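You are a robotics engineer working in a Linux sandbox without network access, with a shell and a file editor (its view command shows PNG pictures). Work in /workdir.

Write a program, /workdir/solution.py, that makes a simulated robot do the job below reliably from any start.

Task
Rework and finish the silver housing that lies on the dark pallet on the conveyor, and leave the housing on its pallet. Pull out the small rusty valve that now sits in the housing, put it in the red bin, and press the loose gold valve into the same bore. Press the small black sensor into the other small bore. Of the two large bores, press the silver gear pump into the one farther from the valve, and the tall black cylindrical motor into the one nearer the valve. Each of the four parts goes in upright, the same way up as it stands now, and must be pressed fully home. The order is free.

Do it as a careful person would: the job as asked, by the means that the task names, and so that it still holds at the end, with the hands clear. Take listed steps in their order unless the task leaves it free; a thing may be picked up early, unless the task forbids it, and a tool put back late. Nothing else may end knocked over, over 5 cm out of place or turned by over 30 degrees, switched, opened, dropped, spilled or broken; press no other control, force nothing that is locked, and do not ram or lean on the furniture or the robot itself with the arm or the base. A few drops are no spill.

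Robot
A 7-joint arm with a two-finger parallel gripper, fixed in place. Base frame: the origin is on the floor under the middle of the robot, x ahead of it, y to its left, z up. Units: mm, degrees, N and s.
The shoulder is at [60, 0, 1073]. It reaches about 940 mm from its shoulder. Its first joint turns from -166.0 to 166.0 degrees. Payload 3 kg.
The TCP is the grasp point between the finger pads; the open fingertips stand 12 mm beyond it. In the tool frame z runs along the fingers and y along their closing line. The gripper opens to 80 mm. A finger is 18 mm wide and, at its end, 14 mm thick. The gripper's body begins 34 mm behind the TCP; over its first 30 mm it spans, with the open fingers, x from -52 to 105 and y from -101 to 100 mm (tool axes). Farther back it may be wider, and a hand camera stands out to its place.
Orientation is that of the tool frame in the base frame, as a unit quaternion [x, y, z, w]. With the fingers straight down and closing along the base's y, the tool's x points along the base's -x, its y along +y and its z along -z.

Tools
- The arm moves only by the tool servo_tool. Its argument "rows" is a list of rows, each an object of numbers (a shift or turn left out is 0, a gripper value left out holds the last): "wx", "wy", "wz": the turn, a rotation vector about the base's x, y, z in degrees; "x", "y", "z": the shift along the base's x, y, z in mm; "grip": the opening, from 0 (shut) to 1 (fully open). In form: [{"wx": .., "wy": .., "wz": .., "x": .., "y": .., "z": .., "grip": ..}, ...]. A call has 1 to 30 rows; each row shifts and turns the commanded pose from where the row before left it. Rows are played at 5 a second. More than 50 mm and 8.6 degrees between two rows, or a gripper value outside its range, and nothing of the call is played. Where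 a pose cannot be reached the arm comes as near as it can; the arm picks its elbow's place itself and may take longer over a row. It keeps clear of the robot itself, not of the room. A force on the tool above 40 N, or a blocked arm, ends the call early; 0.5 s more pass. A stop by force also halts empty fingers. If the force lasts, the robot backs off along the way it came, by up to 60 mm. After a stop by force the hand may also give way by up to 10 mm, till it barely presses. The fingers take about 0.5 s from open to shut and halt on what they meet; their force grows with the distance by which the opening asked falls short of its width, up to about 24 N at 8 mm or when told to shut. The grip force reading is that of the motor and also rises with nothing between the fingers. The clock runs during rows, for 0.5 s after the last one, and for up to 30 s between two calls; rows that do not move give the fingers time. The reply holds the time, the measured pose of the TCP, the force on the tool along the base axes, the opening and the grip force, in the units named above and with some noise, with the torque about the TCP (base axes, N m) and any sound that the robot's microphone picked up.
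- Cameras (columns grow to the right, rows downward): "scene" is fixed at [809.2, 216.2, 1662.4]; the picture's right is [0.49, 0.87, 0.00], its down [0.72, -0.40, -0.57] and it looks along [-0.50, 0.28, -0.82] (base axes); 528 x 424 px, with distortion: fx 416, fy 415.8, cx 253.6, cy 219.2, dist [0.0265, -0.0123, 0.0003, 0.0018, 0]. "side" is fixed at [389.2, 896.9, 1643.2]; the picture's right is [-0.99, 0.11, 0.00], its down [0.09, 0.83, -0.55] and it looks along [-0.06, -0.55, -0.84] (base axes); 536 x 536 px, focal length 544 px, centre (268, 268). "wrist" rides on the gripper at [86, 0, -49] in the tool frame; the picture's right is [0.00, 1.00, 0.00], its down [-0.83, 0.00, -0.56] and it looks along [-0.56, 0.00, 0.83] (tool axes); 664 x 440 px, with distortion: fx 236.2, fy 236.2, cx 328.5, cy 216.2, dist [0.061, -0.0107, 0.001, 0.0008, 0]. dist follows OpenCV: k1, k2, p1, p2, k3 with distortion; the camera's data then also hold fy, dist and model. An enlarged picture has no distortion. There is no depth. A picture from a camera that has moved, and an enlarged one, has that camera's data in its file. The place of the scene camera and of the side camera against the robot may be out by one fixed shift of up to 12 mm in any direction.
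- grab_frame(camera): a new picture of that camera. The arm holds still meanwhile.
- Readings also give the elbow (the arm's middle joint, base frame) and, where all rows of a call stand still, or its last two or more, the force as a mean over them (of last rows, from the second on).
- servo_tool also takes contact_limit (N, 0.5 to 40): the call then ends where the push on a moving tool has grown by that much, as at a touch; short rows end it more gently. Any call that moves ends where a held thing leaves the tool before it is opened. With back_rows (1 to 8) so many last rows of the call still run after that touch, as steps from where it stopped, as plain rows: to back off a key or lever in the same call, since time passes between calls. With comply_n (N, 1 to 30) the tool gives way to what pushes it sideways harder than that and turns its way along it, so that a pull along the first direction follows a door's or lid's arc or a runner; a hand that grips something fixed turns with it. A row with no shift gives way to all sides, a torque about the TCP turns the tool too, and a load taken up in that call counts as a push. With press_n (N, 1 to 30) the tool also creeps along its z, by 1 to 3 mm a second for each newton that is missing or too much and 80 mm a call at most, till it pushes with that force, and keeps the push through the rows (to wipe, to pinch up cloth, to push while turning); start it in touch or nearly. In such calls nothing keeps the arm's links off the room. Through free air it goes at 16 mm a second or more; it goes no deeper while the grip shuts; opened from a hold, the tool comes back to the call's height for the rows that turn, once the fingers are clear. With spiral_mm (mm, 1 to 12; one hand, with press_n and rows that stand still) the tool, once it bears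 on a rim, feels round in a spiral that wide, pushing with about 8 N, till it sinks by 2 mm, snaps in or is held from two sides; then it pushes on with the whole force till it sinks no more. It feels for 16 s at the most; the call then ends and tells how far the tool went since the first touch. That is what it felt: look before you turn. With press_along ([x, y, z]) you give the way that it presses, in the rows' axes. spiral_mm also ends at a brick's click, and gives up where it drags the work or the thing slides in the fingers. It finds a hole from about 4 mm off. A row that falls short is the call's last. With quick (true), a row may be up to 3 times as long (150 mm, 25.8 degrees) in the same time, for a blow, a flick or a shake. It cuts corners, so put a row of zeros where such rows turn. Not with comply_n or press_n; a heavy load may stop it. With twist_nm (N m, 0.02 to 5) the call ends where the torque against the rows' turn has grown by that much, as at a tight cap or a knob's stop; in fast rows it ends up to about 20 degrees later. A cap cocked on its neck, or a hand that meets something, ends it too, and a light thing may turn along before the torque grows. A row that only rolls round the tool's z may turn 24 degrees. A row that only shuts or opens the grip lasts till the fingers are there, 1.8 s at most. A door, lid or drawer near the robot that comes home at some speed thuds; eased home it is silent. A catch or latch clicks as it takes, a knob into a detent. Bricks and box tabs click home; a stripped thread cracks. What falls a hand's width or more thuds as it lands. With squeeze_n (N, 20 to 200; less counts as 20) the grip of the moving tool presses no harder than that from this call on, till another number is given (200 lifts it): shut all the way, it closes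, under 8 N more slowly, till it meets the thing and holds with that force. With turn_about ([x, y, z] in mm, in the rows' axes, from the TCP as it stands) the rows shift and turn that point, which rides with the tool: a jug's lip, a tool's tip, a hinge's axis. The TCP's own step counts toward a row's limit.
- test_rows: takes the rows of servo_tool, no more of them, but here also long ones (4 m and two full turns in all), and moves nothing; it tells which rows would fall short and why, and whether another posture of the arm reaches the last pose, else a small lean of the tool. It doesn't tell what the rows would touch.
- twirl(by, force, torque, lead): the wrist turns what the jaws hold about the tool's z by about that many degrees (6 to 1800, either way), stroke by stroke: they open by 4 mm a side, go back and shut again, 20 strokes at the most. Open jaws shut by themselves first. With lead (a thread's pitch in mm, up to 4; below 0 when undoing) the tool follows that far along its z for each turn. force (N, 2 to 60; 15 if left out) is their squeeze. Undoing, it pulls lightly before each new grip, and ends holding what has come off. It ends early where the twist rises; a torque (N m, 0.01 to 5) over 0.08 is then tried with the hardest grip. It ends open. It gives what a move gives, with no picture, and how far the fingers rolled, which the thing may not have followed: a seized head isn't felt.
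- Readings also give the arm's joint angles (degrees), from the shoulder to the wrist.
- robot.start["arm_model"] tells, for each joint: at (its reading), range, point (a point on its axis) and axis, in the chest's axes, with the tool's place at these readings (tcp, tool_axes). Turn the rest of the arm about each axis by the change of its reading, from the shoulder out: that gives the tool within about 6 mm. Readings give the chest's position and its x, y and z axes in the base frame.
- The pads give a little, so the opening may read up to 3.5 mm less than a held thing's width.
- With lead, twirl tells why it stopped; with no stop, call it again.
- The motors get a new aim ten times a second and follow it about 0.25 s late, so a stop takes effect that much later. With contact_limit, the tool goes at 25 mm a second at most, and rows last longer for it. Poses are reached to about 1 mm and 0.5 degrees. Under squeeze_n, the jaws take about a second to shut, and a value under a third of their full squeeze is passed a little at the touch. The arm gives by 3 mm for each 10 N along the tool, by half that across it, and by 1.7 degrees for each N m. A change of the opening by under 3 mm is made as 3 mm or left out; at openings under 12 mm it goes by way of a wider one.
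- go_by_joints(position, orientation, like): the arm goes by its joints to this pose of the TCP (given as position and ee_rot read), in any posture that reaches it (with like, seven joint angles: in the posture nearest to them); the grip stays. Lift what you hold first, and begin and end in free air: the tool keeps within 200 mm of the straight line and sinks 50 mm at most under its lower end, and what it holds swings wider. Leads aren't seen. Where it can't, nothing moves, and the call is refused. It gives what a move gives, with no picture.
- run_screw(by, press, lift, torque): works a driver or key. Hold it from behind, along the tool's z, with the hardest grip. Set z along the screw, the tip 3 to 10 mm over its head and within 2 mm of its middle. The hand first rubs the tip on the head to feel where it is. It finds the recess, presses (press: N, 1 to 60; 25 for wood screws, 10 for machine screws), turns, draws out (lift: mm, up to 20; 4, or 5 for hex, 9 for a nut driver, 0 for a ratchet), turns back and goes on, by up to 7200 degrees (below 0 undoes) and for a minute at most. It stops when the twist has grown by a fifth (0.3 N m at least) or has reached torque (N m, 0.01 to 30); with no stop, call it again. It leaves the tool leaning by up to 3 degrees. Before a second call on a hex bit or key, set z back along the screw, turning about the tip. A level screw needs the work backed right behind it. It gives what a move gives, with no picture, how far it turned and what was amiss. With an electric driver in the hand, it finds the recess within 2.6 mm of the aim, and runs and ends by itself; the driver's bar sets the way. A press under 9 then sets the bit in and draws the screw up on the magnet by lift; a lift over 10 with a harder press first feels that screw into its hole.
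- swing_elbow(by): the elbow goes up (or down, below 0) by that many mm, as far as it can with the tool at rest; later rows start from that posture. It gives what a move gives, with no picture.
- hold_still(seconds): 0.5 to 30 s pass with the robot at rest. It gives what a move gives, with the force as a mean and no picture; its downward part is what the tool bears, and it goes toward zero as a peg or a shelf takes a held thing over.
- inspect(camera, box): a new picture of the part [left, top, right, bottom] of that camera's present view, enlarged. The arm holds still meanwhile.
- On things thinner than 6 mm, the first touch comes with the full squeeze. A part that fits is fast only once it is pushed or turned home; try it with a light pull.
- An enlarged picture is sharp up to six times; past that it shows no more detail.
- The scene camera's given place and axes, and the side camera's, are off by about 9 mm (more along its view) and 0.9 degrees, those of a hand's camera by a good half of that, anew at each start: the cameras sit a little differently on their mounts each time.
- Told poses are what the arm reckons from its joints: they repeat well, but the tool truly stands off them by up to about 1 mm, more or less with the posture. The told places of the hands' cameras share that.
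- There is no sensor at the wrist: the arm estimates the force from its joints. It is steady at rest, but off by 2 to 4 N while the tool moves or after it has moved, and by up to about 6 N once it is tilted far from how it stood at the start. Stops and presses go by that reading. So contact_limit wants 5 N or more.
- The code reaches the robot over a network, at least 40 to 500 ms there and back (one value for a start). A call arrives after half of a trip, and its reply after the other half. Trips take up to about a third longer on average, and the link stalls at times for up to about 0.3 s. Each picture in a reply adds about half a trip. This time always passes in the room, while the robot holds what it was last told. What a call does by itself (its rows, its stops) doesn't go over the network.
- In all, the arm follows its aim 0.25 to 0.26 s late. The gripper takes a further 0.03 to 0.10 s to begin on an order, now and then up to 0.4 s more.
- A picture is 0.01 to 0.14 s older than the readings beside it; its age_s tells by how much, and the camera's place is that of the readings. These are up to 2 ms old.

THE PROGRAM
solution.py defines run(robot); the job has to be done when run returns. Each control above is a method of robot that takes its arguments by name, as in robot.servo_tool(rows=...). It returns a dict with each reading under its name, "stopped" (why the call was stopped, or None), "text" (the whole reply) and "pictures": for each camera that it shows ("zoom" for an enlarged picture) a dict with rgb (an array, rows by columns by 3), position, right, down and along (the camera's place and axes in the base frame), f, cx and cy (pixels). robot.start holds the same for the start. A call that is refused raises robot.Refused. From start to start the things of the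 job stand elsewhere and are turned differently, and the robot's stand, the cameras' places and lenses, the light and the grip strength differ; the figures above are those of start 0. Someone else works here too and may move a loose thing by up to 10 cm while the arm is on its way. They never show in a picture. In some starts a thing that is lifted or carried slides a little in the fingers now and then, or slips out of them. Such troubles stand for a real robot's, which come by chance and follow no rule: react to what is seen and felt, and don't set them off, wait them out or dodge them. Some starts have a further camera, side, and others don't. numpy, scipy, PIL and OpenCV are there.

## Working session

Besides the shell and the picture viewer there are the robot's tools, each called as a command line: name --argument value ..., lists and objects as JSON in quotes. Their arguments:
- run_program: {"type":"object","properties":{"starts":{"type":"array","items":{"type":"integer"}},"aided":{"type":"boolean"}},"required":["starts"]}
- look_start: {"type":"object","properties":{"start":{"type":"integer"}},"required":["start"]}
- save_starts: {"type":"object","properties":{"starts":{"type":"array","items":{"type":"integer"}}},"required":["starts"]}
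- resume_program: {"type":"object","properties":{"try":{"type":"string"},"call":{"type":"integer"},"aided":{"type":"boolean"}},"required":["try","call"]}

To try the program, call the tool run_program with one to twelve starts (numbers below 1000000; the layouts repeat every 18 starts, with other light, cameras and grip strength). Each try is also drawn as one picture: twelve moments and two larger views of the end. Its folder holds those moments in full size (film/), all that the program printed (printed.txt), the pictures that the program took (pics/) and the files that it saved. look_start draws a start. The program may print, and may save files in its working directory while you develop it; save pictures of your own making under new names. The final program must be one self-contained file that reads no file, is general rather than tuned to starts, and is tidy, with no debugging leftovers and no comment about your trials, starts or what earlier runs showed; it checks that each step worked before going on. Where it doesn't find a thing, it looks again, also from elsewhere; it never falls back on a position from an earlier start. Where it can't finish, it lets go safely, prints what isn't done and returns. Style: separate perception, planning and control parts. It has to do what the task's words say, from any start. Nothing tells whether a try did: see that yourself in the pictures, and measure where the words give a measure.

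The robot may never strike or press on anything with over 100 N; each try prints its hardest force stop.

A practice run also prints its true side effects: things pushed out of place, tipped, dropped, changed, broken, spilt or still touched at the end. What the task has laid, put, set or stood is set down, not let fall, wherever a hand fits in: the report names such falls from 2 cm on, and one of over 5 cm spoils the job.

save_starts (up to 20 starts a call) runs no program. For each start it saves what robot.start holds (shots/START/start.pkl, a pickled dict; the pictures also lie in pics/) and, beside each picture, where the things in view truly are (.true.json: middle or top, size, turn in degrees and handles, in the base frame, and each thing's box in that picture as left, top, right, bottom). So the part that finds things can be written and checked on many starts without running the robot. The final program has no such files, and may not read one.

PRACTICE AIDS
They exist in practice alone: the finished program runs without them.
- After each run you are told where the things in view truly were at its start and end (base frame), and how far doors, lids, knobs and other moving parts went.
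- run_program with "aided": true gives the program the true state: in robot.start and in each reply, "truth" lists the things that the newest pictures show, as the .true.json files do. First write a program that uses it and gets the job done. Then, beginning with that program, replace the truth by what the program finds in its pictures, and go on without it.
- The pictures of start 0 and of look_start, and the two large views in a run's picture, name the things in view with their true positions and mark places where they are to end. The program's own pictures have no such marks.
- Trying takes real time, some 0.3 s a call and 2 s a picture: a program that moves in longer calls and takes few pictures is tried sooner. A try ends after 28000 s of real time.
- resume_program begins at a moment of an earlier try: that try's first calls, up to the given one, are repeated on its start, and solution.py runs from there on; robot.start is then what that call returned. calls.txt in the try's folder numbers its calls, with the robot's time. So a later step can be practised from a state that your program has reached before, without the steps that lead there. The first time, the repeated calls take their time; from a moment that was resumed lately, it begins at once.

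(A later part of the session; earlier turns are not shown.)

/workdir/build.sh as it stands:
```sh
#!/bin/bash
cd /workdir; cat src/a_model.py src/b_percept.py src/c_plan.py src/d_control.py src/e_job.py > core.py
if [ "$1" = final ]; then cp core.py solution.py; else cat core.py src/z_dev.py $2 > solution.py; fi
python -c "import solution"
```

run_program --starts '[200,201,202,203,204,205,206,207,208,209,210,211]'

```text
start 200: the program ran to its end; ended at 506 s after 309 calls; force stops 0; side effects: none; picture: runs/023_start200/film.png
truly, at the start (base frame, mm): rusty valve with a torn seal middle [413.0, 472.0, 919.0], turned -45.0 degrees; red reject bin middle [682.0, 251.0, 849.0], turned 61.0 degrees; non-return valve middle [520.0, 548.0, 897.0], turned -45.0 degrees; valve bore of housing four four one six top [413.0, 472.0, 898.0], turned -45.0 degrees; clutch sensor middle [484.0, 608.0, 902.0], turned 169.0 degrees; sensor bore of housing four four one six top [371.0, 512.0, 898.0], turned -45.0 degrees; gear pump middle [272.0, 527.0, 917.0], turned -45.0 degrees; pump bore of housing four four one six top [368.0, 573.0, 898.0], turned -45.0 degrees; pump motor middle [408.0, 663.0, 939.0], turned -45.0 degrees; motor bore of housing four four one six top [433.0, 525.0, 898.0], turned -45.0 degrees; hanging air screwdriver four middle [710.0, 407.0, 1352.0], slid to -0.0 (shut 0.0, open 200.0)
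truly, at the end (base frame, mm): rusty valve with a torn seal middle [714.0, 233.0, 835.0], turned -60.0 degrees; red reject bin middle [682.0, 251.0, 849.0], turned 61.0 degrees; non-return valve middle [413.0, 473.0, 919.0], turned -45.0 degrees; valve bore of housing four four one six top [413.0, 472.0, 898.0], turned -45.0 degrees; clutch sensor middle [371.0, 512.0, 924.0], turned 169.0 degrees; sensor bore of housing four four one six top [371.0, 512.0, 898.0], turned -45.0 degrees; gear pump middle [369.0, 572.0, 939.0], turned -30.0 degrees; pump bore of housing four four one six top [368.0, 573.0, 898.0], turned -45.0 degrees; pump motor middle [436.0, 527.0, 961.0], turned -45.0 degrees; motor bore of housing four four one six top [434.0, 526.0, 898.0], turned -45.0 degrees; hanging air screwdriver four middle [710.0, 407.0, 1352.0], slid to -0.0 (shut 0.0, open 200.0); raw casting middle [915.0, 420.0, 1018.0], turned -45.0 degrees; parts crate middle [956.0, 461.0, 1127.0], turned -45.0 degrees
truly, parts that move: hanging air screwdriver four slides from 0 (shut) to 200 (open) mm: -0 at the start, -0 to -0 on the way, -0 at the end
The housing is finished.

start 201: the program ran to its end; ended at 816 s after 542 calls; force stops 0; side effects: none; picture: runs/023_start201/film.png
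truly, at the start (base frame, mm): rusty valve with a torn seal middle [236.0, 508.0, 919.0], turned -45.0 degrees; red reject bin middle [459.0, 385.0, 849.0], turned 43.0 degrees; non-return valve middle [343.0, 583.0, 897.0], turned -45.0 degrees; valve bore of housing four four one six top [236.0, 508.0, 898.0], turned -45.0 degrees; clutch sensor middle [272.0, 656.0, 902.0], turned 125.0 degrees; sensor bore of housing four four one six top [194.0, 547.0, 898.0], turned -45.0 degrees; gear pump middle [95.0, 562.0, 917.0], turned -45.0 degrees; pump bore of housing four four one six top [191.0, 608.0, 898.0], turned -45.0 degrees; pump motor middle [231.0, 698.0, 939.0], turned -45.0 degrees; motor bore of housing four four one six top [257.0, 561.0, 898.0], turned -45.0 degrees; valve-fitted housing middle [219.0, 573.0, 901.0], turned -45.0 degrees; workpiece pallet middle [219.0, 573.0, 874.0], turned -45.0 degrees
truly, at the end (base frame, mm): rusty valve with a torn seal middle [483.0, 359.0, 835.0], turned -15.0 degrees; red reject bin middle [459.0, 385.0, 849.0], turned 43.0 degrees; non-return valve middle [237.0, 507.0, 919.0], turned -45.0 degrees; valve bore of housing four four one six top [236.0, 508.0, 898.0], turned -45.0 degrees; clutch sensor middle [272.0, 656.0, 902.0], turned 125.0 degrees; sensor bore of housing four four one six top [194.0, 547.0, 898.0], turned -45.0 degrees; gear pump middle [191.0, 609.0, 939.0], turned -30.0 degrees; pump bore of housing four four one six top [191.0, 608.0, 898.0], turned -45.0 degrees; pump motor middle [259.0, 562.0, 961.0], turned -46.0 degrees; motor bore of housing four four one six top [257.0, 561.0, 898.0], turned -45.0 degrees; valve-fitted housing middle [219.0, 573.0, 901.0], turned -45.0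 degrees; workpiece pallet middle [219.0, 573.0, 874.0], turned -45.0 degrees; parts crate middle [779.0, 497.0, 1127.0], turned -45.0 degrees
Setback: the sensor is no longer where it was
Setback: the sensor is no longer where it was
Setback: the sensor is no longer where it was
Setback: the sensor is no longer where it was
Setback: the sensor is no longer where it was
Setback: the sensor is no longer where it was
Setback: the sensor is no longer where it was
Setback: the sensor is no longer where it was
Setback: the sensor is no longer where it was
Setback: the sensor is no longer where it was
Not done: sensor

start 202: the program ran to its end; ended at 508 s after 302 calls; force stops 0; side effects: none; picture: runs/023_start202/film.png
truly, at the start (base frame, mm): rusty valve with a torn seal middle [307.0, 366.0, 919.0], turned -45.0 degrees; red reject bin middle [581.0, 149.0, 849.0], turned -139.0 degrees; non-return valve middle [414.0, 442.0, 897.0], turned -45.0 degrees; valve bore of housing four four one six top [307.0, 366.0, 898.0], turned -45.0 degrees; clutch sensor middle [357.0, 515.0, 902.0], turned 99.0 degrees; sensor bore of housing four four one six top [264.0, 406.0, 898.0], turned -45.0 degrees; gear pump middle [166.0, 421.0, 917.0], turned -45.0 degrees; pump bore of housing four four one six top [262.0, 467.0, 898.0], turned -45.0 degrees; pump motor middle [302.0, 556.0, 939.0], turned -45.0 degrees; motor bore of housing four four one six top [327.0, 419.0, 898.0], turned -45.0 degrees; hanging air screwdriver four middle [604.0, 301.0, 1352.0], slid to -0.0 (shut 0.0, open 200.0); valve-fitted housing middle [290.0, 431.0, 901.0], turned -45.0 degrees; workpiece pallet middle [290.0, 431.0, 874.0], turned -45.0 degrees
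truly, at the end (base frame, mm): rusty valve with a torn seal middle [558.0, 176.0, 835.0], turned -13.0 degrees; red reject bin middle [581.0, 149.0, 849.0], turned -139.0 degrees; non-return valve middle [308.0, 367.0, 919.0], turned -45.0 degrees; valve bore of housing four four one six top [307.0, 366.0, 898.0], turned -45.0 degrees; clutch sensor middle [265.0, 406.0, 924.0], turned 98.0 degrees; sensor bore of housing four four one six top [265.0, 406.0, 898.0], turned -45.0 degrees; gear pump middle [262.0, 468.0, 939.0], turned -30.0 degrees; pump bore of housing four four one six top [262.0, 467.0, 898.0], turned -45.0 degrees; pump motor middle [328.0, 421.0, 961.0], turned -45.0 degrees; motor bore of housing four four one six top [327.0, 419.0, 898.0], turned -45.0 degrees; hanging air screwdriver four middle [604.0, 301.0, 1352.0], slid to -0.0 (shut 0.0, open 200.0); raw casting middle [809.0, 314.0, 1018.0], turned -45.0 degrees; parts crate middle [850.0, 355.0, 1127.0], turned -45.0 degrees
truly, parts that move: hanging air screwdriver four slides from 0 (shut) to 200 (open) mm: -0 at the start, -0 to -0 on the way, -0 at the end
The housing is finished.

start 203: the program ran to its end; ended at 469 s after 305 calls; force stops 1, the hardest at 40 N; side effects: none; picture: runs/023_start203/film.png
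truly, at the start (base frame, mm): rusty valve with a torn seal middle [342.0, 472.0, 919.0], turned -45.0 degrees; red reject bin middle [676.0, 192.0, 849.0], turned 46.0 degrees; non-return valve middle [449.0, 548.0, 897.0], turned -45.0 degrees; valve bore of housing four four one six top [342.0, 472.0, 898.0], turned -45.0 degrees; clutch sensor middle [400.0, 598.0, 902.0], turned -45.0 degrees; sensor bore of housing four four one six top [300.0, 512.0, 898.0], turned -45.0 degrees; gear pump middle [202.0, 527.0, 917.0], turned -45.0 degrees; pump bore of housing four four one six top [297.0, 573.0, 898.0], turned -45.0 degrees; pump motor middle [354.0, 653.0, 939.0], turned -130.0 degrees; motor bore of housing four four one six top [363.0, 525.0, 898.0], turned -45.0 degrees; hanging air screwdriver four middle [639.0, 407.0, 1352.0], slid to -0.0 (shut 0.0, open 200.0); valve-fitted housing middle [325.0, 537.0, 901.0], turned -45.0 degrees; workpiece pallet middle [325.0, 537.0, 874.0], turned -45.0 degrees
truly, at the end (base frame, mm): rusty valve with a torn seal middle [701.0, 169.0, 835.0], turned -15.0 degrees; red reject bin middle [676.0, 192.0, 849.0], turned 46.0 degrees; non-return valve middle [343.0, 473.0, 919.0], turned -45.0 degrees; valve bore of housing four four one six top [342.0, 472.0, 898.0], turned -45.0 degrees; clutch sensor middle [301.0, 512.0, 924.0], turned -45.0 degrees; sensor bore of housing four four one six top [300.0, 512.0, 898.0], turned -45.0 degrees; gear pump middle [296.0, 574.0, 939.0], turned -45.0 degrees; pump bore of housing four four one six top [297.0, 573.0, 898.0], turned -45.0 degrees; pump motor middle [365.0, 524.0, 961.0], turned -129.0 degrees; motor bore of housing four four one six top [363.0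, 526.0, 898.0], turned -45.0 degrees; hanging air screwdriver four middle [639.0, 407.0, 1352.0], slid to -0.0 (shut 0.0, open 200.0); parts crate middle [886.0, 461.0, 1127.0], turned -45.0 degrees
truly, parts that move: hanging air screwdriver four slides from 0 (shut) to 200 (open) mm: -0 at the start, -0 to -0 on the way, -0 at the end
The housing is finished.

start 204: the program ran to its end; ended at 417 s after 300 calls; force stops 0; side effects: none; picture: runs/023_start204/film.png
truly, at the start (base frame, mm): rusty valve with a torn seal middle [307.0, 508.0, 919.0], turned -45.0 degrees; red reject bin middle [457.0, 413.0, 849.0], turned 132.0 degrees; non-return valve middle [414.0, 583.0, 897.0], turned -45.0 degrees; valve bore of housing four four one six top [307.0, 508.0, 898.0], turned -45.0 degrees; clutch sensor middle [386.0, 635.0, 902.0], turned 124.0 degrees; sensor bore of housing four four one six top [264.0, 547.0, 898.0], turned -45.0 degrees; gear pump middle [166.0, 562.0, 917.0], turned -45.0 degrees; pump bore of housing four four one six top [262.0, 608.0, 898.0], turned -45.0 degrees; pump motor middle [302.0, 698.0, 939.0], turned -45.0 degrees; motor bore of housing four four one six top [327.0, 561.0, 898.0], turned -45.0 degrees; hanging air screwdriver four middle [604.0, 443.0, 1352.0], slid to -0.0 (shut 0.0, open 200.0)
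truly, at the end (base frame, mm): rusty valve with a torn seal middle [487.0, 439.0, 835.0], turned -45.0 degrees; red reject bin middle [457.0, 413.0, 849.0], turned 132.0 degrees; non-return valve middle [307.0, 507.0, 919.0], turned -44.0 degrees; valve bore of housing four four one six top [307.0, 508.0, 898.0], turned -45.0 degrees; clutch sensor middle [265.0, 547.0, 924.0], turned 124.0 degrees; sensor bore of housing four four one six top [265.0, 547.0, 898.0], turned -45.0 degrees; gear pump middle [262.0, 608.0, 939.0], turned -30.0 degrees; pump bore of housing four four one six top [262.0, 608.0, 898.0], turned -45.0 degrees; pump motor middle [329.0, 563.0, 961.0], turned -45.0 degrees; motor bore of housing four four one six top [327.0, 561.0, 898.0], turned -45.0 degrees; hanging air screwdriver four middle [604.0, 443.0, 1352.0], slid to -0.0 (shut 0.0, open 200.0); valve-fitted housing middle [290.0, 573.0, 901.0], turned -45.0 degrees; workpiece pallet middle [290.0, 573.0, 874.0], turned -45.0 degrees; parts crate middle [850.0, 497.0, 1127.0], turned -45.0 degrees
truly, parts that move: hanging air screwdriver four slides from 0 (shut) to 200 (open) mm: -0 at the start, -0 to -0 on the way, -0 at the end
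The housing is finished.

start 205: the program ran to its end; ended at 996 s after 587 calls; force stops 0; side effects: none; picture: runs/023_start205/film.png
truly, at the start (base frame, mm): rusty valve with a torn seal middle [342.0, 472.0, 919.0], turned -45.0 degrees; red reject bin middle [567.0, 287.0, 849.0], turned -53.0 degrees; non-return valve middle [449.0, 548.0, 897.0], turned -45.0 degrees; valve bore of housing four four one six top [342.0, 472.0, 898.0], turned -45.0 degrees; clutch sensor middle [400.0, 598.0, 902.0], turned -45.0 degrees; sensor bore of housing four four one six top [300.0, 512.0, 898.0], turned -45.0 degrees; gear pump middle [202.0, 527.0, 917.0], turned -45.0 degrees; pump bore of housing four four one six top [297.0, 573.0, 898.0], turned -45.0 degrees; pump motor middle [337.0, 663.0, 939.0], turned -45.0 degrees; motor bore of housing four four one six top [363.0, 525.0, 898.0], turned -45.0 degrees
truly, at the end (base frame, mm): rusty valve with a torn seal middle [541.0, 267.0, 835.0], turned -55.0 degrees; red reject bin middle [567.0, 287.0, 849.0], turned -53.0 degrees; non-return valve middle [343.0, 476.0, 919.0], turned -155.0 degrees; valve bore of housing four four one six top [342.0, 474.0, 898.0], turned -45.0 degrees; clutch sensor middle [300.0, 512.0, 924.0], turned -44.0 degrees; sensor bore of housing four four one six top [299.0, 513.0, 898.0], turned -45.0 degrees; gear pump middle [296.0, 573.0, 939.0], turned -30.0 degrees; pump bore of housing four four one six top [296.0, 574.0, 898.0], turned -45.0 degrees; pump motor middle [364.0, 528.0, 961.0], turned -45.0 degrees; motor bore of housing four four one six top [362.0, 527.0, 898.0], turned -45.0 degrees; hanging air screwdriver four middle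 [639.0, 407.0, 1352.0], slid to -0.0 (shut 0.0, open 200.0); raw casting middle [844.0, 420.0, 1018.0], turned -45.0 degrees; parts crate middle [886.0, 461.0, 1127.0], turned -45.0 degrees; valve-fitted housing middle [325.0, 539.0, 901.0], turned -45.0 degrees; workpiece pallet middle [325.0, 538.0, 874.0], turned -45.0 degrees; raw casting middle [913.0, 489.0, 1070.0], turned -45.0 degrees
truly, parts that move: hanging air screwdriver four slides from 0 (shut) to 200 (open) mm: -0 at the start, -0 to -0 on the way, -0 at the end
Setback: a move was stopped: stopped in row 7: the held thing left the tool; the commanded pose is now the measured one
Setback: a move was stopped: stopped in row 5: the held thing left the tool; the commanded pose is now the measured one
Setback: the fingers have not closed on the gold valve as planned
Setback: a move was stopped: stopped in row 7: the held thing left the tool; the commanded pose is now the measured one
The housing is finished.

start 206: the program ran to its end; ended at 454 s after 301 calls; force stops 0; side effects: none; picture: runs/023_start206/film.png
truly, at the start (base frame, mm): rusty valve with a torn seal middle [236.0, 508.0, 919.0], turned -45.0 degrees; red reject bin middle [458.0, 330.0, 849.0], turned 134.0 degrees; non-return valve middle [343.0, 583.0, 897.0], turned -45.0 degrees; valve bore of housing four four one six top [236.0, 508.0, 898.0], turned -45.0 degrees; clutch sensor middle [283.0, 662.0, 902.0], turned 160.0 degrees; sensor bore of housing four four one six top [194.0, 547.0, 898.0], turned -45.0 degrees; gear pump middle [95.0, 562.0, 917.0], turned -45.0 degrees; pump bore of housing four four one six top [191.0, 608.0, 898.0], turned -45.0 degrees; pump motor middle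 [231.0, 698.0, 939.0], turned -45.0 degrees; motor bore of housing four four one six top [256.0, 561.0, 898.0], turned -45.0 degrees; hanging air screwdriver four middle [533.0, 443.0, 1352.0], slid to -0.0 (shut 0.0, open 200.0)
truly, at the end (base frame, mm): rusty valve with a torn seal middle [473.0, 344.0, 835.0], turned -45.0 degrees; red reject bin middle [458.0, 330.0, 849.0], turned 134.0 degrees; non-return valve middle [236.0, 509.0, 919.0], turned -45.0 degrees; valve bore of housing four four one six top [236.0, 508.0, 898.0], turned -45.0 degrees; clutch sensor middle [195.0, 547.0, 924.0], turned 159.0 degrees; sensor bore of housing four four one six top [194.0, 548.0, 898.0], turned -45.0 degrees; gear pump middle [190.0, 609.0, 939.0], turned -30.0 degrees; pump bore of housing four four one six top [191.0, 608.0, 898.0], turned -45.0 degrees; pump motor middle [258.0, 563.0, 961.0], turned -45.0 degrees; motor bore of housing four four one six top [256.0, 561.0, 898.0], turned -45.0 degrees; hanging air screwdriver four middle [533.0, 443.0, 1352.0], slid to -0.0 (shut 0.0, open 200.0); valve-fitted housing middle [219.0, 573.0, 901.0], turned -45.0 degrees; parts crate middle [779.0, 497.0, 1127.0], turned -45.0 degrees; workpiece pallet middle [219.0, 573.0, 874.0], turned -45.0 degrees
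truly, parts that move: hanging air screwdriver four slides from 0 (shut) to 200 (open) mm: -0 at the start, -0 to -0 on the way, -0 at the end
The housing is finished.

start 207: the program ran to its end; ended at 515 s after 349 calls; force stops 0; side effects: none; picture: runs/023_start207/film.png
truly, at the start (base frame, mm): rusty valve with a torn seal middle [307.0, 437.0, 919.0], turned -45.0 degrees; red reject bin middle [547.0, 283.0, 849.0], turned -145.0 degrees; non-return valve middle [414.0, 513.0, 897.0], turned -45.0 degrees; valve bore of housing four four one six top [307.0, 437.0, 898.0], turned -45.0 degrees; clutch sensor middle [245.0, 410.0, 902.0], turned -134.0 degrees; sensor bore of housing four four one six top [264.0, 477.0, 898.0], turned -45.0 degrees; gear pump middle [166.0, 491.0, 917.0], turned -45.0 degrees; pump bore of housing four four one six top [262.0, 537.0, 898.0], turned -45.0 degrees; pump motor middle [302.0, 627.0, 939.0], turned -45.0 degrees; motor bore of housing four four one six top [327.0, 490.0, 898.0], turned -45.0 degrees; hanging air screwdriver four middle [604.0, 372.0, 1352.0], slid to -0.0 (shut 0.0, open 200.0)
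truly, at the end (base frame, mm): rusty valve with a torn seal middle [529.0, 312.0, 835.0], turned -30.0 degrees; red reject bin middle [547.0, 283.0, 849.0], turned -145.0 degrees; non-return valve middle [308.0, 438.0, 919.0], turned -46.0 degrees; valve bore of housing four four one six top [307.0, 437.0, 898.0], turned -45.0 degrees; clutch sensor middle [264.0, 477.0, 924.0], turned -135.0 degrees; sensor bore of housing four four one six top [265.0, 477.0, 898.0], turned -45.0 degrees; gear pump middle [262.0, 538.0, 939.0], turned -30.0 degrees; pump bore of housing four four one six top [262.0, 538.0, 898.0], turned -45.0 degrees; pump motor middle [329.0, 492.0, 961.0], turned -45.0 degrees; motor bore of housing four four one six top [327.0, 490.0, 898.0], turned -45.0 degrees; hanging air screwdriver four middle [604.0, 372.0, 1352.0], slid to -0.0 (shut 0.0, open 200.0); valve-fitted housing middle [290.0, 502.0, 901.0], turned -45.0 degrees; parts crate middle [850.0, 426.0, 1127.0], turned -45.0 degrees; workpiece pallet middle [290.0, 502.0, 874.0], turned -45.0 degrees
truly, parts that move: hanging air screwdriver four slides from 0 (shut) to 200 (open) mm: -0 at the start, -0 to -0 on the way, -0 at the end
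Setback: a move was stopped: stopped in row 1: the held thing left the tool; the commanded pose is now the measured one
The housing is finished.

start 208: the program ran to its end; ended at 479 s after 303 calls; force stops 0; side effects: none; picture: runs/023_start208/film.png
truly, at the start (base frame, mm): rusty valve with a torn seal middle [307.0, 508.0, 919.0], turned -45.0 degrees; red reject bin middle [459.0, 391.0, 849.0], turned 64.0 degrees; non-return valve middle [414.0, 583.0, 897.0], turned -45.0 degrees; valve bore of housing four four one six top [307.0, 508.0, 898.0], turned -45.0 degrees; clutch sensor middle [267.0, 441.0, 902.0], turned 115.0 degrees; sensor bore of housing four four one six top [264.0, 547.0, 898.0], turned -45.0 degrees; gear pump middle [166.0, 562.0, 917.0], turned -45.0 degrees; pump bore of housing four four one six top [262.0, 608.0, 898.0], turned -45.0 degrees; pump motor middle [302.0, 698.0, 939.0], turned -45.0 degrees; motor bore of housing four four one six top [327.0, 561.0, 898.0], turned -45.0 degrees; valve-fitted housing middle [290.0, 573.0, 901.0], turned -45.0 degrees; workpiece pallet middle [290.0, 573.0, 874.0], turned -45.0 degrees
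truly, at the end (base frame, mm): rusty valve with a torn seal middle [491.0, 375.0, 835.0], turned -60.0 degrees; red reject bin middle [459.0, 391.0, 849.0], turned 64.0 degrees; non-return valve middle [306.0, 508.0, 919.0], turned -45.0 degrees; valve bore of housing four four one six top [307.0, 508.0, 898.0], turned -45.0 degrees; clutch sensor middle [265.0, 547.0, 924.0], turned 115.0 degrees; sensor bore of housing four four one six top [265.0, 547.0, 898.0], turned -45.0 degrees; gear pump middle [263.0, 609.0, 939.0], turned -30.0 degrees; pump bore of housing four four one six top [262.0, 608.0, 898.0], turned -45.0 degrees; pump motor middle [329.0, 562.0, 961.0], turned -45.0 degrees; motor bore of housing four four one six top [327.0, 561.0, 898.0], turned -45.0 degrees; hanging air screwdriver four middle [604.0, 443.0, 1352.0], slid to -0.0 (shut 0.0, open 200.0); valve-fitted housing middle [290.0, 573.0, 901.0], turned -45.0 degrees; workpiece pallet middle [290.0, 573.0, 874.0], turned -45.0 degrees; parts crate middle [850.0, 497.0, 1127.0], turned -45.0 degrees
truly, parts that move: hanging air screwdriver four slides from 0 (shut) to 200 (open) mm: -0 at the start, -0 to -0 on the way, -0 at the end
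The housing is finished.

start 209: the program ran to its end; ended at 420 s after 298 calls; force stops 0; side effects: none; picture: runs/023_start209/film.png
truly, at the start (base frame, mm): rusty valve with a torn seal middle [448.0, 508.0, 919.0], turned -45.0 degrees; red reject bin middle [629.0, 375.0, 849.0], turned -45.0 degrees; non-return valve middle [555.0, 584.0, 897.0], turned -45.0 degrees; valve bore of housing four four one six top [448.0, 508.0, 898.0], turned -45.0 degrees; clutch sensor middle [383.0, 485.0, 902.0], turned -161.0 degrees; sensor bore of housing four four one six top [406.0, 547.0, 898.0], turned -45.0 degrees; gear pump middle [307.0, 562.0, 917.0], turned -45.0 degrees; pump bore of housing four four one six top [403.0, 608.0, 898.0], turned -45.0 degrees; pump motor middle [443.0, 698.0, 939.0], turned -45.0 degrees; motor bore of housing four four one six top [469.0, 561.0, 898.0], turned -45.0 degrees; valve-fitted housing middle [431.0, 573.0, 901.0], turned -45.0 degrees; workpiece pallet middle [431.0, 573.0, 874.0], turned -45.0 degrees
truly, at the end (base frame, mm): rusty valve with a torn seal middle [604.0, 350.0, 835.0], turned -46.0 degrees; red reject bin middle [629.0, 375.0, 849.0], turned -45.0 degrees; non-return valve middle [449.0, 508.0, 919.0], turned -45.0 degrees; valve bore of housing four four one six top [448.0, 508.0, 898.0], turned -45.0 degrees; clutch sensor middle [405.0, 548.0, 924.0], turned -161.0 degrees; sensor bore of housing four four one six top [406.0, 548.0, 898.0], turned -45.0 degrees; gear pump middle [402.0, 609.0, 939.0], turned -31.0 degrees; pump bore of housing four four one six top [403.0, 608.0, 898.0], turned -45.0 degrees; pump motor middle [470.0, 563.0, 961.0],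 turned -45.0 degrees; motor bore of housing four four one six top [469.0, 561.0, 898.0], turned -45.0 degrees; hanging air screwdriver four middle [745.0, 443.0, 1352.0], slid to -0.0 (shut 0.0, open 200.0); valve-fitted housing middle [431.0, 573.0, 901.0], turned -45.0 degrees; workpiece pallet middle [431.0, 573.0, 874.0], turned -45.0 degrees; parts crate middle [991.0, 497.0, 1127.0], turned -45.0 degrees
truly, parts that move: hanging air screwdriver four slides from 0 (shut) to 200 (open) mm: -0 at the start, -0 to -0 on the way, -0 at the end
The housing is finished.

start 210: the program ran to its end; ended at 453 s after 302 calls; force stops 0; side effects: none; picture: runs/023_start210/film.png
truly, at the start (base frame, mm): rusty valve with a torn seal middle [378.0, 508.0, 919.0], turned -45.0 degrees; red reject bin middle [603.0, 322.0, 849.0], turned -37.0 degrees; non-return valve middle [484.0, 583.0, 897.0], turned -45.0 degrees; valve bore of housing four four one six top [378.0, 508.0, 898.0], turned -45.0 degrees; clutch sensor middle [431.0, 638.0, 902.0], turned 165.0 degrees; sensor bore of housing four four one six top [335.0, 547.0, 898.0], turned -45.0 degrees; gear pump middle [237.0, 562.0, 917.0], turned -45.0 degrees; pump bore of housing four four one six top [332.0, 608.0, 898.0], turned -45.0 degrees; pump motor middle [373.0, 698.0, 939.0], turned -45.0 degrees; motor bore of housing four four one six top [398.0, 561.0, 898.0], turned -45.0 degrees; hanging air screwdriver four middle [675.0, 443.0, 1352.0], slid to -0.0 (shut 0.0, open 200.0); valve-fitted housing middle [361.0, 573.0, 901.0], turned -45.0 degrees; workpiece pallet middle [361.0, 573.0, 874.0], turned -45.0 degrees
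truly, at the end (base frame, mm): rusty valve with a torn seal middle [568.0, 300.0, 835.0], turned -45.0 degrees; red reject bin middle [603.0, 322.0, 849.0], turned -37.0 degrees; non-return valve middle [379.0, 508.0, 919.0], turned -45.0 degrees; valve bore of housing four four one six top [378.0, 508.0, 898.0], turned -45.0 degrees; clutch sensor middle [335.0, 548.0, 924.0], turned 165.0 degrees; sensor bore of housing four four one six top [335.0, 547.0, 898.0], turned -45.0 degrees; gear pump middle [333.0, 609.0, 939.0], turned -30.0 degrees; pump bore of housing four four one six top [332.0, 608.0, 898.0], turned -45.0 degrees; pump motor middle [401.0, 563.0, 961.0], turned -45.0 degrees; motor bore of housing four four one six top [398.0, 561.0, 898.0], turned -45.0 degrees; hanging air screwdriver four middle [675.0, 443.0, 1352.0], slid to -0.0 (shut 0.0, open 200.0); raw casting middle [879.0, 455.0, 1018.0], turned -45.0 degrees; parts crate middle [921.0, 497.0, 1127.0], turned -45.0 degrees; valve-fitted housing middle [361.0, 573.0, 901.0], turned -45.0 degrees; workpiece pallet middle [361.0, 573.0, 874.0], turned -45.0 degrees; raw casting middle [948.0, 524.0, 1070.0], turned -45.0 degrees
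truly, parts that move: hanging air screwdriver four slides from 0 (shut) to 200 (open) mm: -0 at the start, -0 to -0 on the way, -0 at the end
The housing is finished.

start 211: the program ran to its end; ended at 518 s after 301 calls; force stops 0; side effects: none; picture: runs/023_start211/film.png
truly, at the start (base frame, mm): rusty valve with a torn seal middle [377.0, 579.0, 919.0], turned -45.0 degrees; red reject bin middle [590.0, 413.0, 849.0], turned 16.0 degrees; non-return valve middle [484.0, 654.0, 897.0], turned -45.0 degrees; valve bore of housing four four one six top [377.0, 579.0, 898.0], turned -45.0 degrees; clutch sensor middle [437.0, 724.0, 902.0], turned -47.0 degrees; sensor bore of housing four four one six top [335.0, 618.0, 898.0], turned -45.0 degrees; gear pump middle [237.0, 633.0, 917.0], turned -45.0 degrees; pump bore of housing four four one six top [332.0, 679.0, 898.0], turned -45.0 degrees; pump motor middle [372.0, 769.0, 939.0], turned -45.0 degrees; motor bore of housing four four one six top [398.0, 632.0, 898.0], turned -45.0 degrees
truly, at the end (base frame, mm): rusty valve with a torn seal middle [599.0, 379.0, 835.0], turned -45.0 degrees; red reject bin middle [590.0, 413.0, 849.0], turned 16.0 degrees; non-return valve middle [377.0, 580.0, 919.0], turned -45.0 degrees; valve bore of housing four four one six top [377.0, 579.0, 898.0], turned -45.0 degrees; clutch sensor middle [336.0, 619.0, 924.0], turned -46.0 degrees; sensor bore of housing four four one six top [335.0, 618.0, 898.0], turned -45.0 degrees; gear pump middle [332.0, 680.0, 939.0], turned -30.0 degrees; pump bore of housing four four one six top [332.0, 679.0, 898.0], turned -45.0 degrees; pump motor middle [400.0, 632.0, 961.0], turned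 -45.0 degrees; motor bore of housing four four one six top [398.0, 632.0, 898.0], turned -45.0 degrees; hanging air screwdriver four middle [674.0, 514.0, 1352.0], slid to -0.0 (shut 0.0, open 200.0); raw casting middle [879.0, 526.0, 1018.0], turned -45.0 degrees; valve-fitted housing middle [360.0, 644.0, 901.0], turned -45.0 degrees; workpiece pallet middle [360.0, 644.0, 874.0], turned -45.0 degrees; parts crate middle [921.0, 568.0, 1127.0], turned -45.0 degrees; raw casting middle [948.0, 595.0, 1070.0], turned -45.0 degrees
truly, parts that move: hanging air screwdriver four slides from 0 (shut) to 200 (open) mm: -0 at the start, -0 to -0 on the way, -0 at the end
The housing is finished.
```

```bash
cd /workdir; cp solution.py final_v1.py; ls runs/023_start201/pics | wc -l; ls runs/023_start201/pics | tail -30 | tr '\n' ' '; tail -50 runs/023_start201/calls.txt | tr '\n' ';'; ./build.sh dev
```

```text
472
564_wrist.json 564_wrist.png 567_wrist.json 567_wrist.png 569_wrist.json 569_wrist.png 572_wrist.json 572_wrist.png 574_wrist.json 574_wrist.png 577_zoom.json 577_zoom.png 578_zoom.json 578_zoom.png 579_zoom.json 579_zoom.png 580_zoom.json 580_zoom.png 581_zoom.json 581_zoom.png 583_wrist.json 583_wrist.png 585_wrist.json 585_wrist.png 587_wrist.json 587_wrist.png 590_wrist.json 590_wrist.png 592_wrist.json 592_wrist.png 493 748.4 s inspect;494 748.7 s inspect;495 749.8 s inspect;496 753.2 s servo_tool;497 753.3 s grab_frame;498 756.5 s servo_tool;499 756.6 s grab_frame;500 761.1 s servo_tool;501 761.1 s grab_frame;502 763.8 s servo_tool;503 763.9 s grab_frame;504 766.5 s servo_tool;505 766.6 s grab_frame;506 767.4 s servo_tool;507 770.8 s servo_tool;508 770.9 s inspect;509 771.1 s inspect;510 771.7 s inspect;511 772.0 s inspect;512 772.9 s inspect;513 776.4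 s servo_tool;514 776.4 s grab_frame;515 779.7 s servo_tool;516 780.5 s servo_tool;517 780.5 s grab_frame;518 785.0 s servo_tool;519 785.0 s grab_frame;520 787.7 s servo_tool;521 787.8 s grab_frame;522 790.4 s servo_tool;523 790.5 s grab_frame;524 791.3 s servo_tool;525 794.7 s servo_tool;526 794.8 s inspect;527 795.0 s inspect;528 795.6 s inspect;529 796.0 s inspect;530 797.1 s inspect;531 800.5 s servo_tool;532 800.6 s grab_frame;533 803.8 s servo_tool;534 803.9 s grab_frame;535 808.4 s servo_tool;536 808.4 s grab_frame;537 811.1 s servo_tool;538 811.8 s servo_tool;539 811.9 s grab_frame;540 814.5 s servo_tool;541 814.6 s grab_frame;542 815.5 s servo_tool;
```

run_program --starts '[201,205]' --aided true

```text
start 201: the program ran to its end; ended at 823 s after 546 calls; force stops 0; side effects: none; picture: runs/024_start201/film.png
truly, at the start (base frame, mm): rusty valve with a torn seal middle [236.0, 508.0, 919.0], turned -45.0 degrees; red reject bin middle [459.0, 385.0, 849.0], turned 43.0 degrees; non-return valve middle [343.0, 583.0, 897.0], turned -45.0 degrees; valve bore of housing four four one six top [236.0, 508.0, 898.0], turned -45.0 degrees; clutch sensor middle [272.0, 656.0, 902.0], turned 125.0 degrees; sensor bore of housing four four one six top [194.0, 547.0, 898.0], turned -45.0 degrees; gear pump middle [95.0, 562.0, 917.0], turned -45.0 degrees; pump bore of housing four four one six top [191.0, 608.0, 898.0], turned -45.0 degrees; pump motor middle [231.0, 698.0, 939.0], turned -45.0 degrees; motor bore of housing four four one six top [257.0, 561.0, 898.0], turned -45.0 degrees; valve-fitted housing middle [219.0, 573.0, 901.0], turned -45.0 degrees; workpiece pallet middle [219.0, 573.0, 874.0], turned -45.0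 degrees
truly, at the end (base frame, mm): rusty valve with a torn seal middle [482.0, 359.0, 835.0], turned -75.0 degrees; red reject bin middle [459.0, 385.0, 849.0], turned 43.0 degrees; non-return valve middle [236.0, 508.0, 919.0], turned -45.0 degrees; valve bore of housing four four one six top [236.0, 508.0, 898.0], turned -45.0 degrees; clutch sensor middle [272.0, 656.0, 902.0], turned 125.0 degrees; sensor bore of housing four four one six top [194.0, 547.0, 898.0], turned -45.0 degrees; gear pump middle [191.0, 608.0, 939.0], turned -30.0 degrees; pump bore of housing four four one six top [191.0, 608.0, 898.0], turned -45.0 degrees; pump motor middle [258.0, 563.0, 961.0], turned -46.0 degrees; motor bore of housing four four one six top [257.0, 561.0, 898.0], turned -45.0 degrees; valve-fitted housing middle [219.0, 573.0, 901.0], turned -45.0 degrees; workpiece pallet middle [219.0, 573.0, 874.0], turned -45.0 degrees; parts crate middle [779.0, 497.0, 1127.0], turned -45.0 degrees
Setback: the sensor is no longer where it was
Setback: the sensor is no longer where it was
Setback: the sensor is no longer where it was
Setback: the sensor is no longer where it was
Setback: the sensor is no longer where it was
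Setback: the sensor is no longer where it was
Setback: the sensor is no longer where it was
Setback: the sensor is no longer where it was
Setback: the sensor is no longer where it was
Setback: the sensor is no longer where it was
Not done: sensor

start 205: the program ran to its end; ended at 1758 s after 709 calls; force stops 1, the hardest at 49 N; side effects: none; picture: runs/024_start205/film.png
truly, at the start (base frame, mm): rusty valve with a torn seal middle [342.0, 472.0, 919.0], turned -45.0 degrees; red reject bin middle [567.0, 287.0, 849.0], turned -53.0 degrees; non-return valve middle [449.0, 548.0, 897.0], turned -45.0 degrees; valve bore of housing four four one six top [342.0, 472.0, 898.0], turned -45.0 degrees; clutch sensor middle [400.0, 598.0, 902.0], turned -45.0 degrees; sensor bore of housing four four one six top [300.0, 512.0, 898.0], turned -45.0 degrees; gear pump middle [202.0, 527.0, 917.0], turned -45.0 degrees; pump bore of housing four four one six top [297.0, 573.0, 898.0], turned -45.0 degrees; pump motor middle [337.0, 663.0, 939.0], turned -45.0 degrees; motor bore of housing four four one six top [363.0, 525.0, 898.0], turned -45.0 degrees
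truly, at the end (base frame, mm): rusty valve with a torn seal middle [548.0, 254.0, 835.0], turned -43.0 degrees; red reject bin middle [567.0, 287.0, 849.0], turned -53.0 degrees; non-return valve middle [342.0, 472.0, 919.0], turned -45.0 degrees; valve bore of housing four four one six top [342.0, 472.0, 898.0], turned -45.0 degrees; clutch sensor middle [300.0, 510.0, 924.0], turned 111.0 degrees; sensor bore of housing four four one six top [300.0, 512.0, 898.0], turned -45.0 degrees; gear pump middle [167.0, 767.0, 839.0], turned -92.0 degrees; pump bore of housing four four one six top [297.0, 573.0, 898.0], turned -45.0 degrees; pump motor middle [365.0, 528.0, 961.0], turned -44.0 degrees; motor bore of housing four four one six top [363.0, 525.0, 898.0], turned -45.0 degrees; valve-fitted housing middle [325.0, 538.0, 901.0], turned -45.0 degrees; workpiece pallet middle [325.0, 537.0, 874.0], turned -45.0 degrees; grease cartridge middle [297.0, 933.0, 965.0], turned -45.0 degrees
truly, parts that move: hanging air screwdriver four slides from 0 (shut) to 200 (open) mm: -0 at the start, -0 to -0 on the way, -0 at the end; hanging air screwdriver three slides from 0 (shut) to 200 (open) mm: -0 at the start, -0 to -0 on the way, -0 at the end; greasing station start button slides from 0 (shut) to 4 (open) mm: -0 at the start, -0 to -0 on the way, -0 at the end
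Setback: a move was stopped: stopped in row 3: the held thing left the tool; the commanded pose is now the measured one
Setback: a move was stopped: stopped in row 3: the held thing left the tool; the commanded pose is now the measured one
Setback: a move was stopped: stopped in row 11: the force on the tool passed its limit at 49 N (the readings are from after the stop); the commanded pose is now the measured one
Not done: gear pump
```

```bash
cd /workdir; grep -n "sensor\|PRINT\|move cost" runs/024_start201/log.txt | cut -c1-170 | head -36
```

```text
13:  52.4   sight_part sensor 0.78 (-22.5 96.0 -0.5|y170 l0.0) moved 0.7 err [-0.5  0.   1.5] tilt 0 #4 cpu0.5
21:  93.6 move cost 0.8 True 20 35 [57.7 -34.5 64.0 az255.0 t-0.0 r0.0] [337.4 34.5 -19.3 az225.0 t-0.0 r0.0] cpu0.2
27: 109.6 move cost 0.7 True 20 35 [57.4 -33.0 99.0 az254.8 t0.2 r0.1] [336.6 34.6 -19.2 az224.8 t0.2 r0.1] cpu0.1
35: 133.7   sight_part sensor 0.73 (-21.7 95.5 -0.5|y170 l0.0) moved 0.6 err [-0.8 -0.5  0.3] tilt 0 #15 cpu0.6
38: 153.8 move cost 0.2 True 20 35 [80.1 94.3 41.5 az195.3 t-0.0 r0.0] [58.0 -34.0 64.0 az195.3 t0.0 r-0.0] cpu0.0
44: 170.4 move cost 0.1 True 20 35 [80.6 95.8 76.6 az195.2 t-0.0 r0.0] [57.6 -34.3 64.5 az195.2 t0.0 r-0.0] cpu0.0
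56: 199.9   sight_part sensor 0.71 (-21.8 95.6 -0.5|y170 l0.0) moved 0.2 err [-0.6 -0.6  0.3] tilt 0 #25 cpu0.5
58: 219.9 NEXT sensor cpu0.4
59: 219.9 move cost 6.5 True 21 40 [-21.8 95.6 50.5 az305.2 t-40.0 r0.0] [0.0 -36.0 73.0 az305.2 t-40.0 r-0.0] cpu0.0
60: 229.9   sight_part sensor 0.43 (-26.4 96.4 -0.5|y-103 l0.0) moved 4.6 err [-3.2  3.2  0.3] tilt 0 #27 cpu0.5
61: 229.9 PRINT Setback: the sensor is no longer where it was
65: 239.2   sight_part sensor 0.70 (-21.8 95.4 -0.5|y170 l0.0) moved 0.3 err [-0.9 -0.6  0.3] tilt 0 #30 cpu0.5
67: 260.6 NEXT sensor cpu0.4
68: 260.6 move cost 16.5 True 21 40 [-21.8 95.4 50.5 az305.3 t-40.0 r0.0] [0.0 -36.0 73.0 az305.3 t-40.0 r-0.0] cpu0.0
69: 270.2   sight_part sensor 0.41 (-26.6 97.1 -0.5|y-96 l0.0) moved 5.0 err [-3.1  3.9  0.3] tilt 0 #32 cpu0.4
70: 270.2 PRINT Setback: the sensor is no longer where it was
74: 279.3   sight_part sensor 0.72 (-21.7 95.6 -0.5|y170 l0.0) moved 0.3 err [-0.6 -0.5  0.3] tilt 0 #35 cpu0.5
76: 298.4 NEXT sensor cpu0.5
77: 298.4 move cost 26.5 True 21 40 [-21.7 95.6 50.5 az305.4 t-40.0 r0.0] [0.0 -36.0 73.0 az305.4 t-40.0 r-0.0] cpu0.0
78: 308.1   sight_part sensor 0.45 (-24.7 96.6 -0.5|y170 l0.0) moved 3.2 err [-2.   2.4  0.3] tilt 0 #37 cpu0.5
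79: 308.1 PRINT Setback: the sensor is no longer where it was
83: 317.6   sight_part sensor 0.72 (-21.8 95.4 -0.5|y170 l0.0) moved 0.3 err [-0.8 -0.7  0.3] tilt 0 #40 cpu0.5
85: 337.6 NEXT sensor cpu0.4
86: 337.6 move cost 36.5 True 21 40 [-21.8 95.4 50.5 az305.3 t-40.0 r0.0] [0.0 -36.0 73.0 az305.3 t-40.0 r-0.0] cpu0.0
87: 347.2   sight_part sensor 0.41 (-26.1 96.7 -0.5|y-103 l0.0) moved 4.5 err [-2.9  3.2  0.3] tilt 0 #42 cpu0.5
88: 347.2 PRINT Setback: the sensor is no longer where it was
92: 356.6   sight_part sensor 0.72 (-21.6 95.4 -0.5|y170 l0.0) moved 0.2 err [-0.6 -0.8  0.3] tilt 0 #45 cpu0.4
94: 377.0 NEXT sensor cpu0.5
95: 377.0 move cost 46.5 True 21 40 [-21.6 95.4 50.5 az305.2 t-40.0 r0.0] [0.0 -36.0 73.0 az305.2 t-40.0 r-0.0] cpu0.0
96: 386.7   sight_part sensor 0.41 (-25.0 96.4 -0.5|y-10 l0.0) moved 3.5 err [-2.3  2.3  0.3] tilt 0 #47 cpu0.5
97: 386.7 PRINT Setback: the sensor is no longer where it was
101: 395.9   sight_part sensor 0.71 (-21.8 95.5 -0.5|y170 l0.0) moved 0.2 err [-0.6 -0.5  0.3] tilt 0 #50 cpu0.4
103: 414.6 NEXT sensor cpu0.5
104: 414.6 move cost 56.5 True 21 40 [-21.8 95.5 50.5 az305.3 t-40.0 r0.0] [0.0 -36.0 73.0 az305.3 t-40.0 r-0.0] cpu0.1
105: 424.3   sight_part sensor 0.41 (-27.1 96.9 -0.5|y-97 l0.0) moved 5.5 err [-3.4  4.2  0.3] tilt 0 #52 cpu0.5
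106: 424.3 PRINT Setback: the sensor is no longer where it was
```

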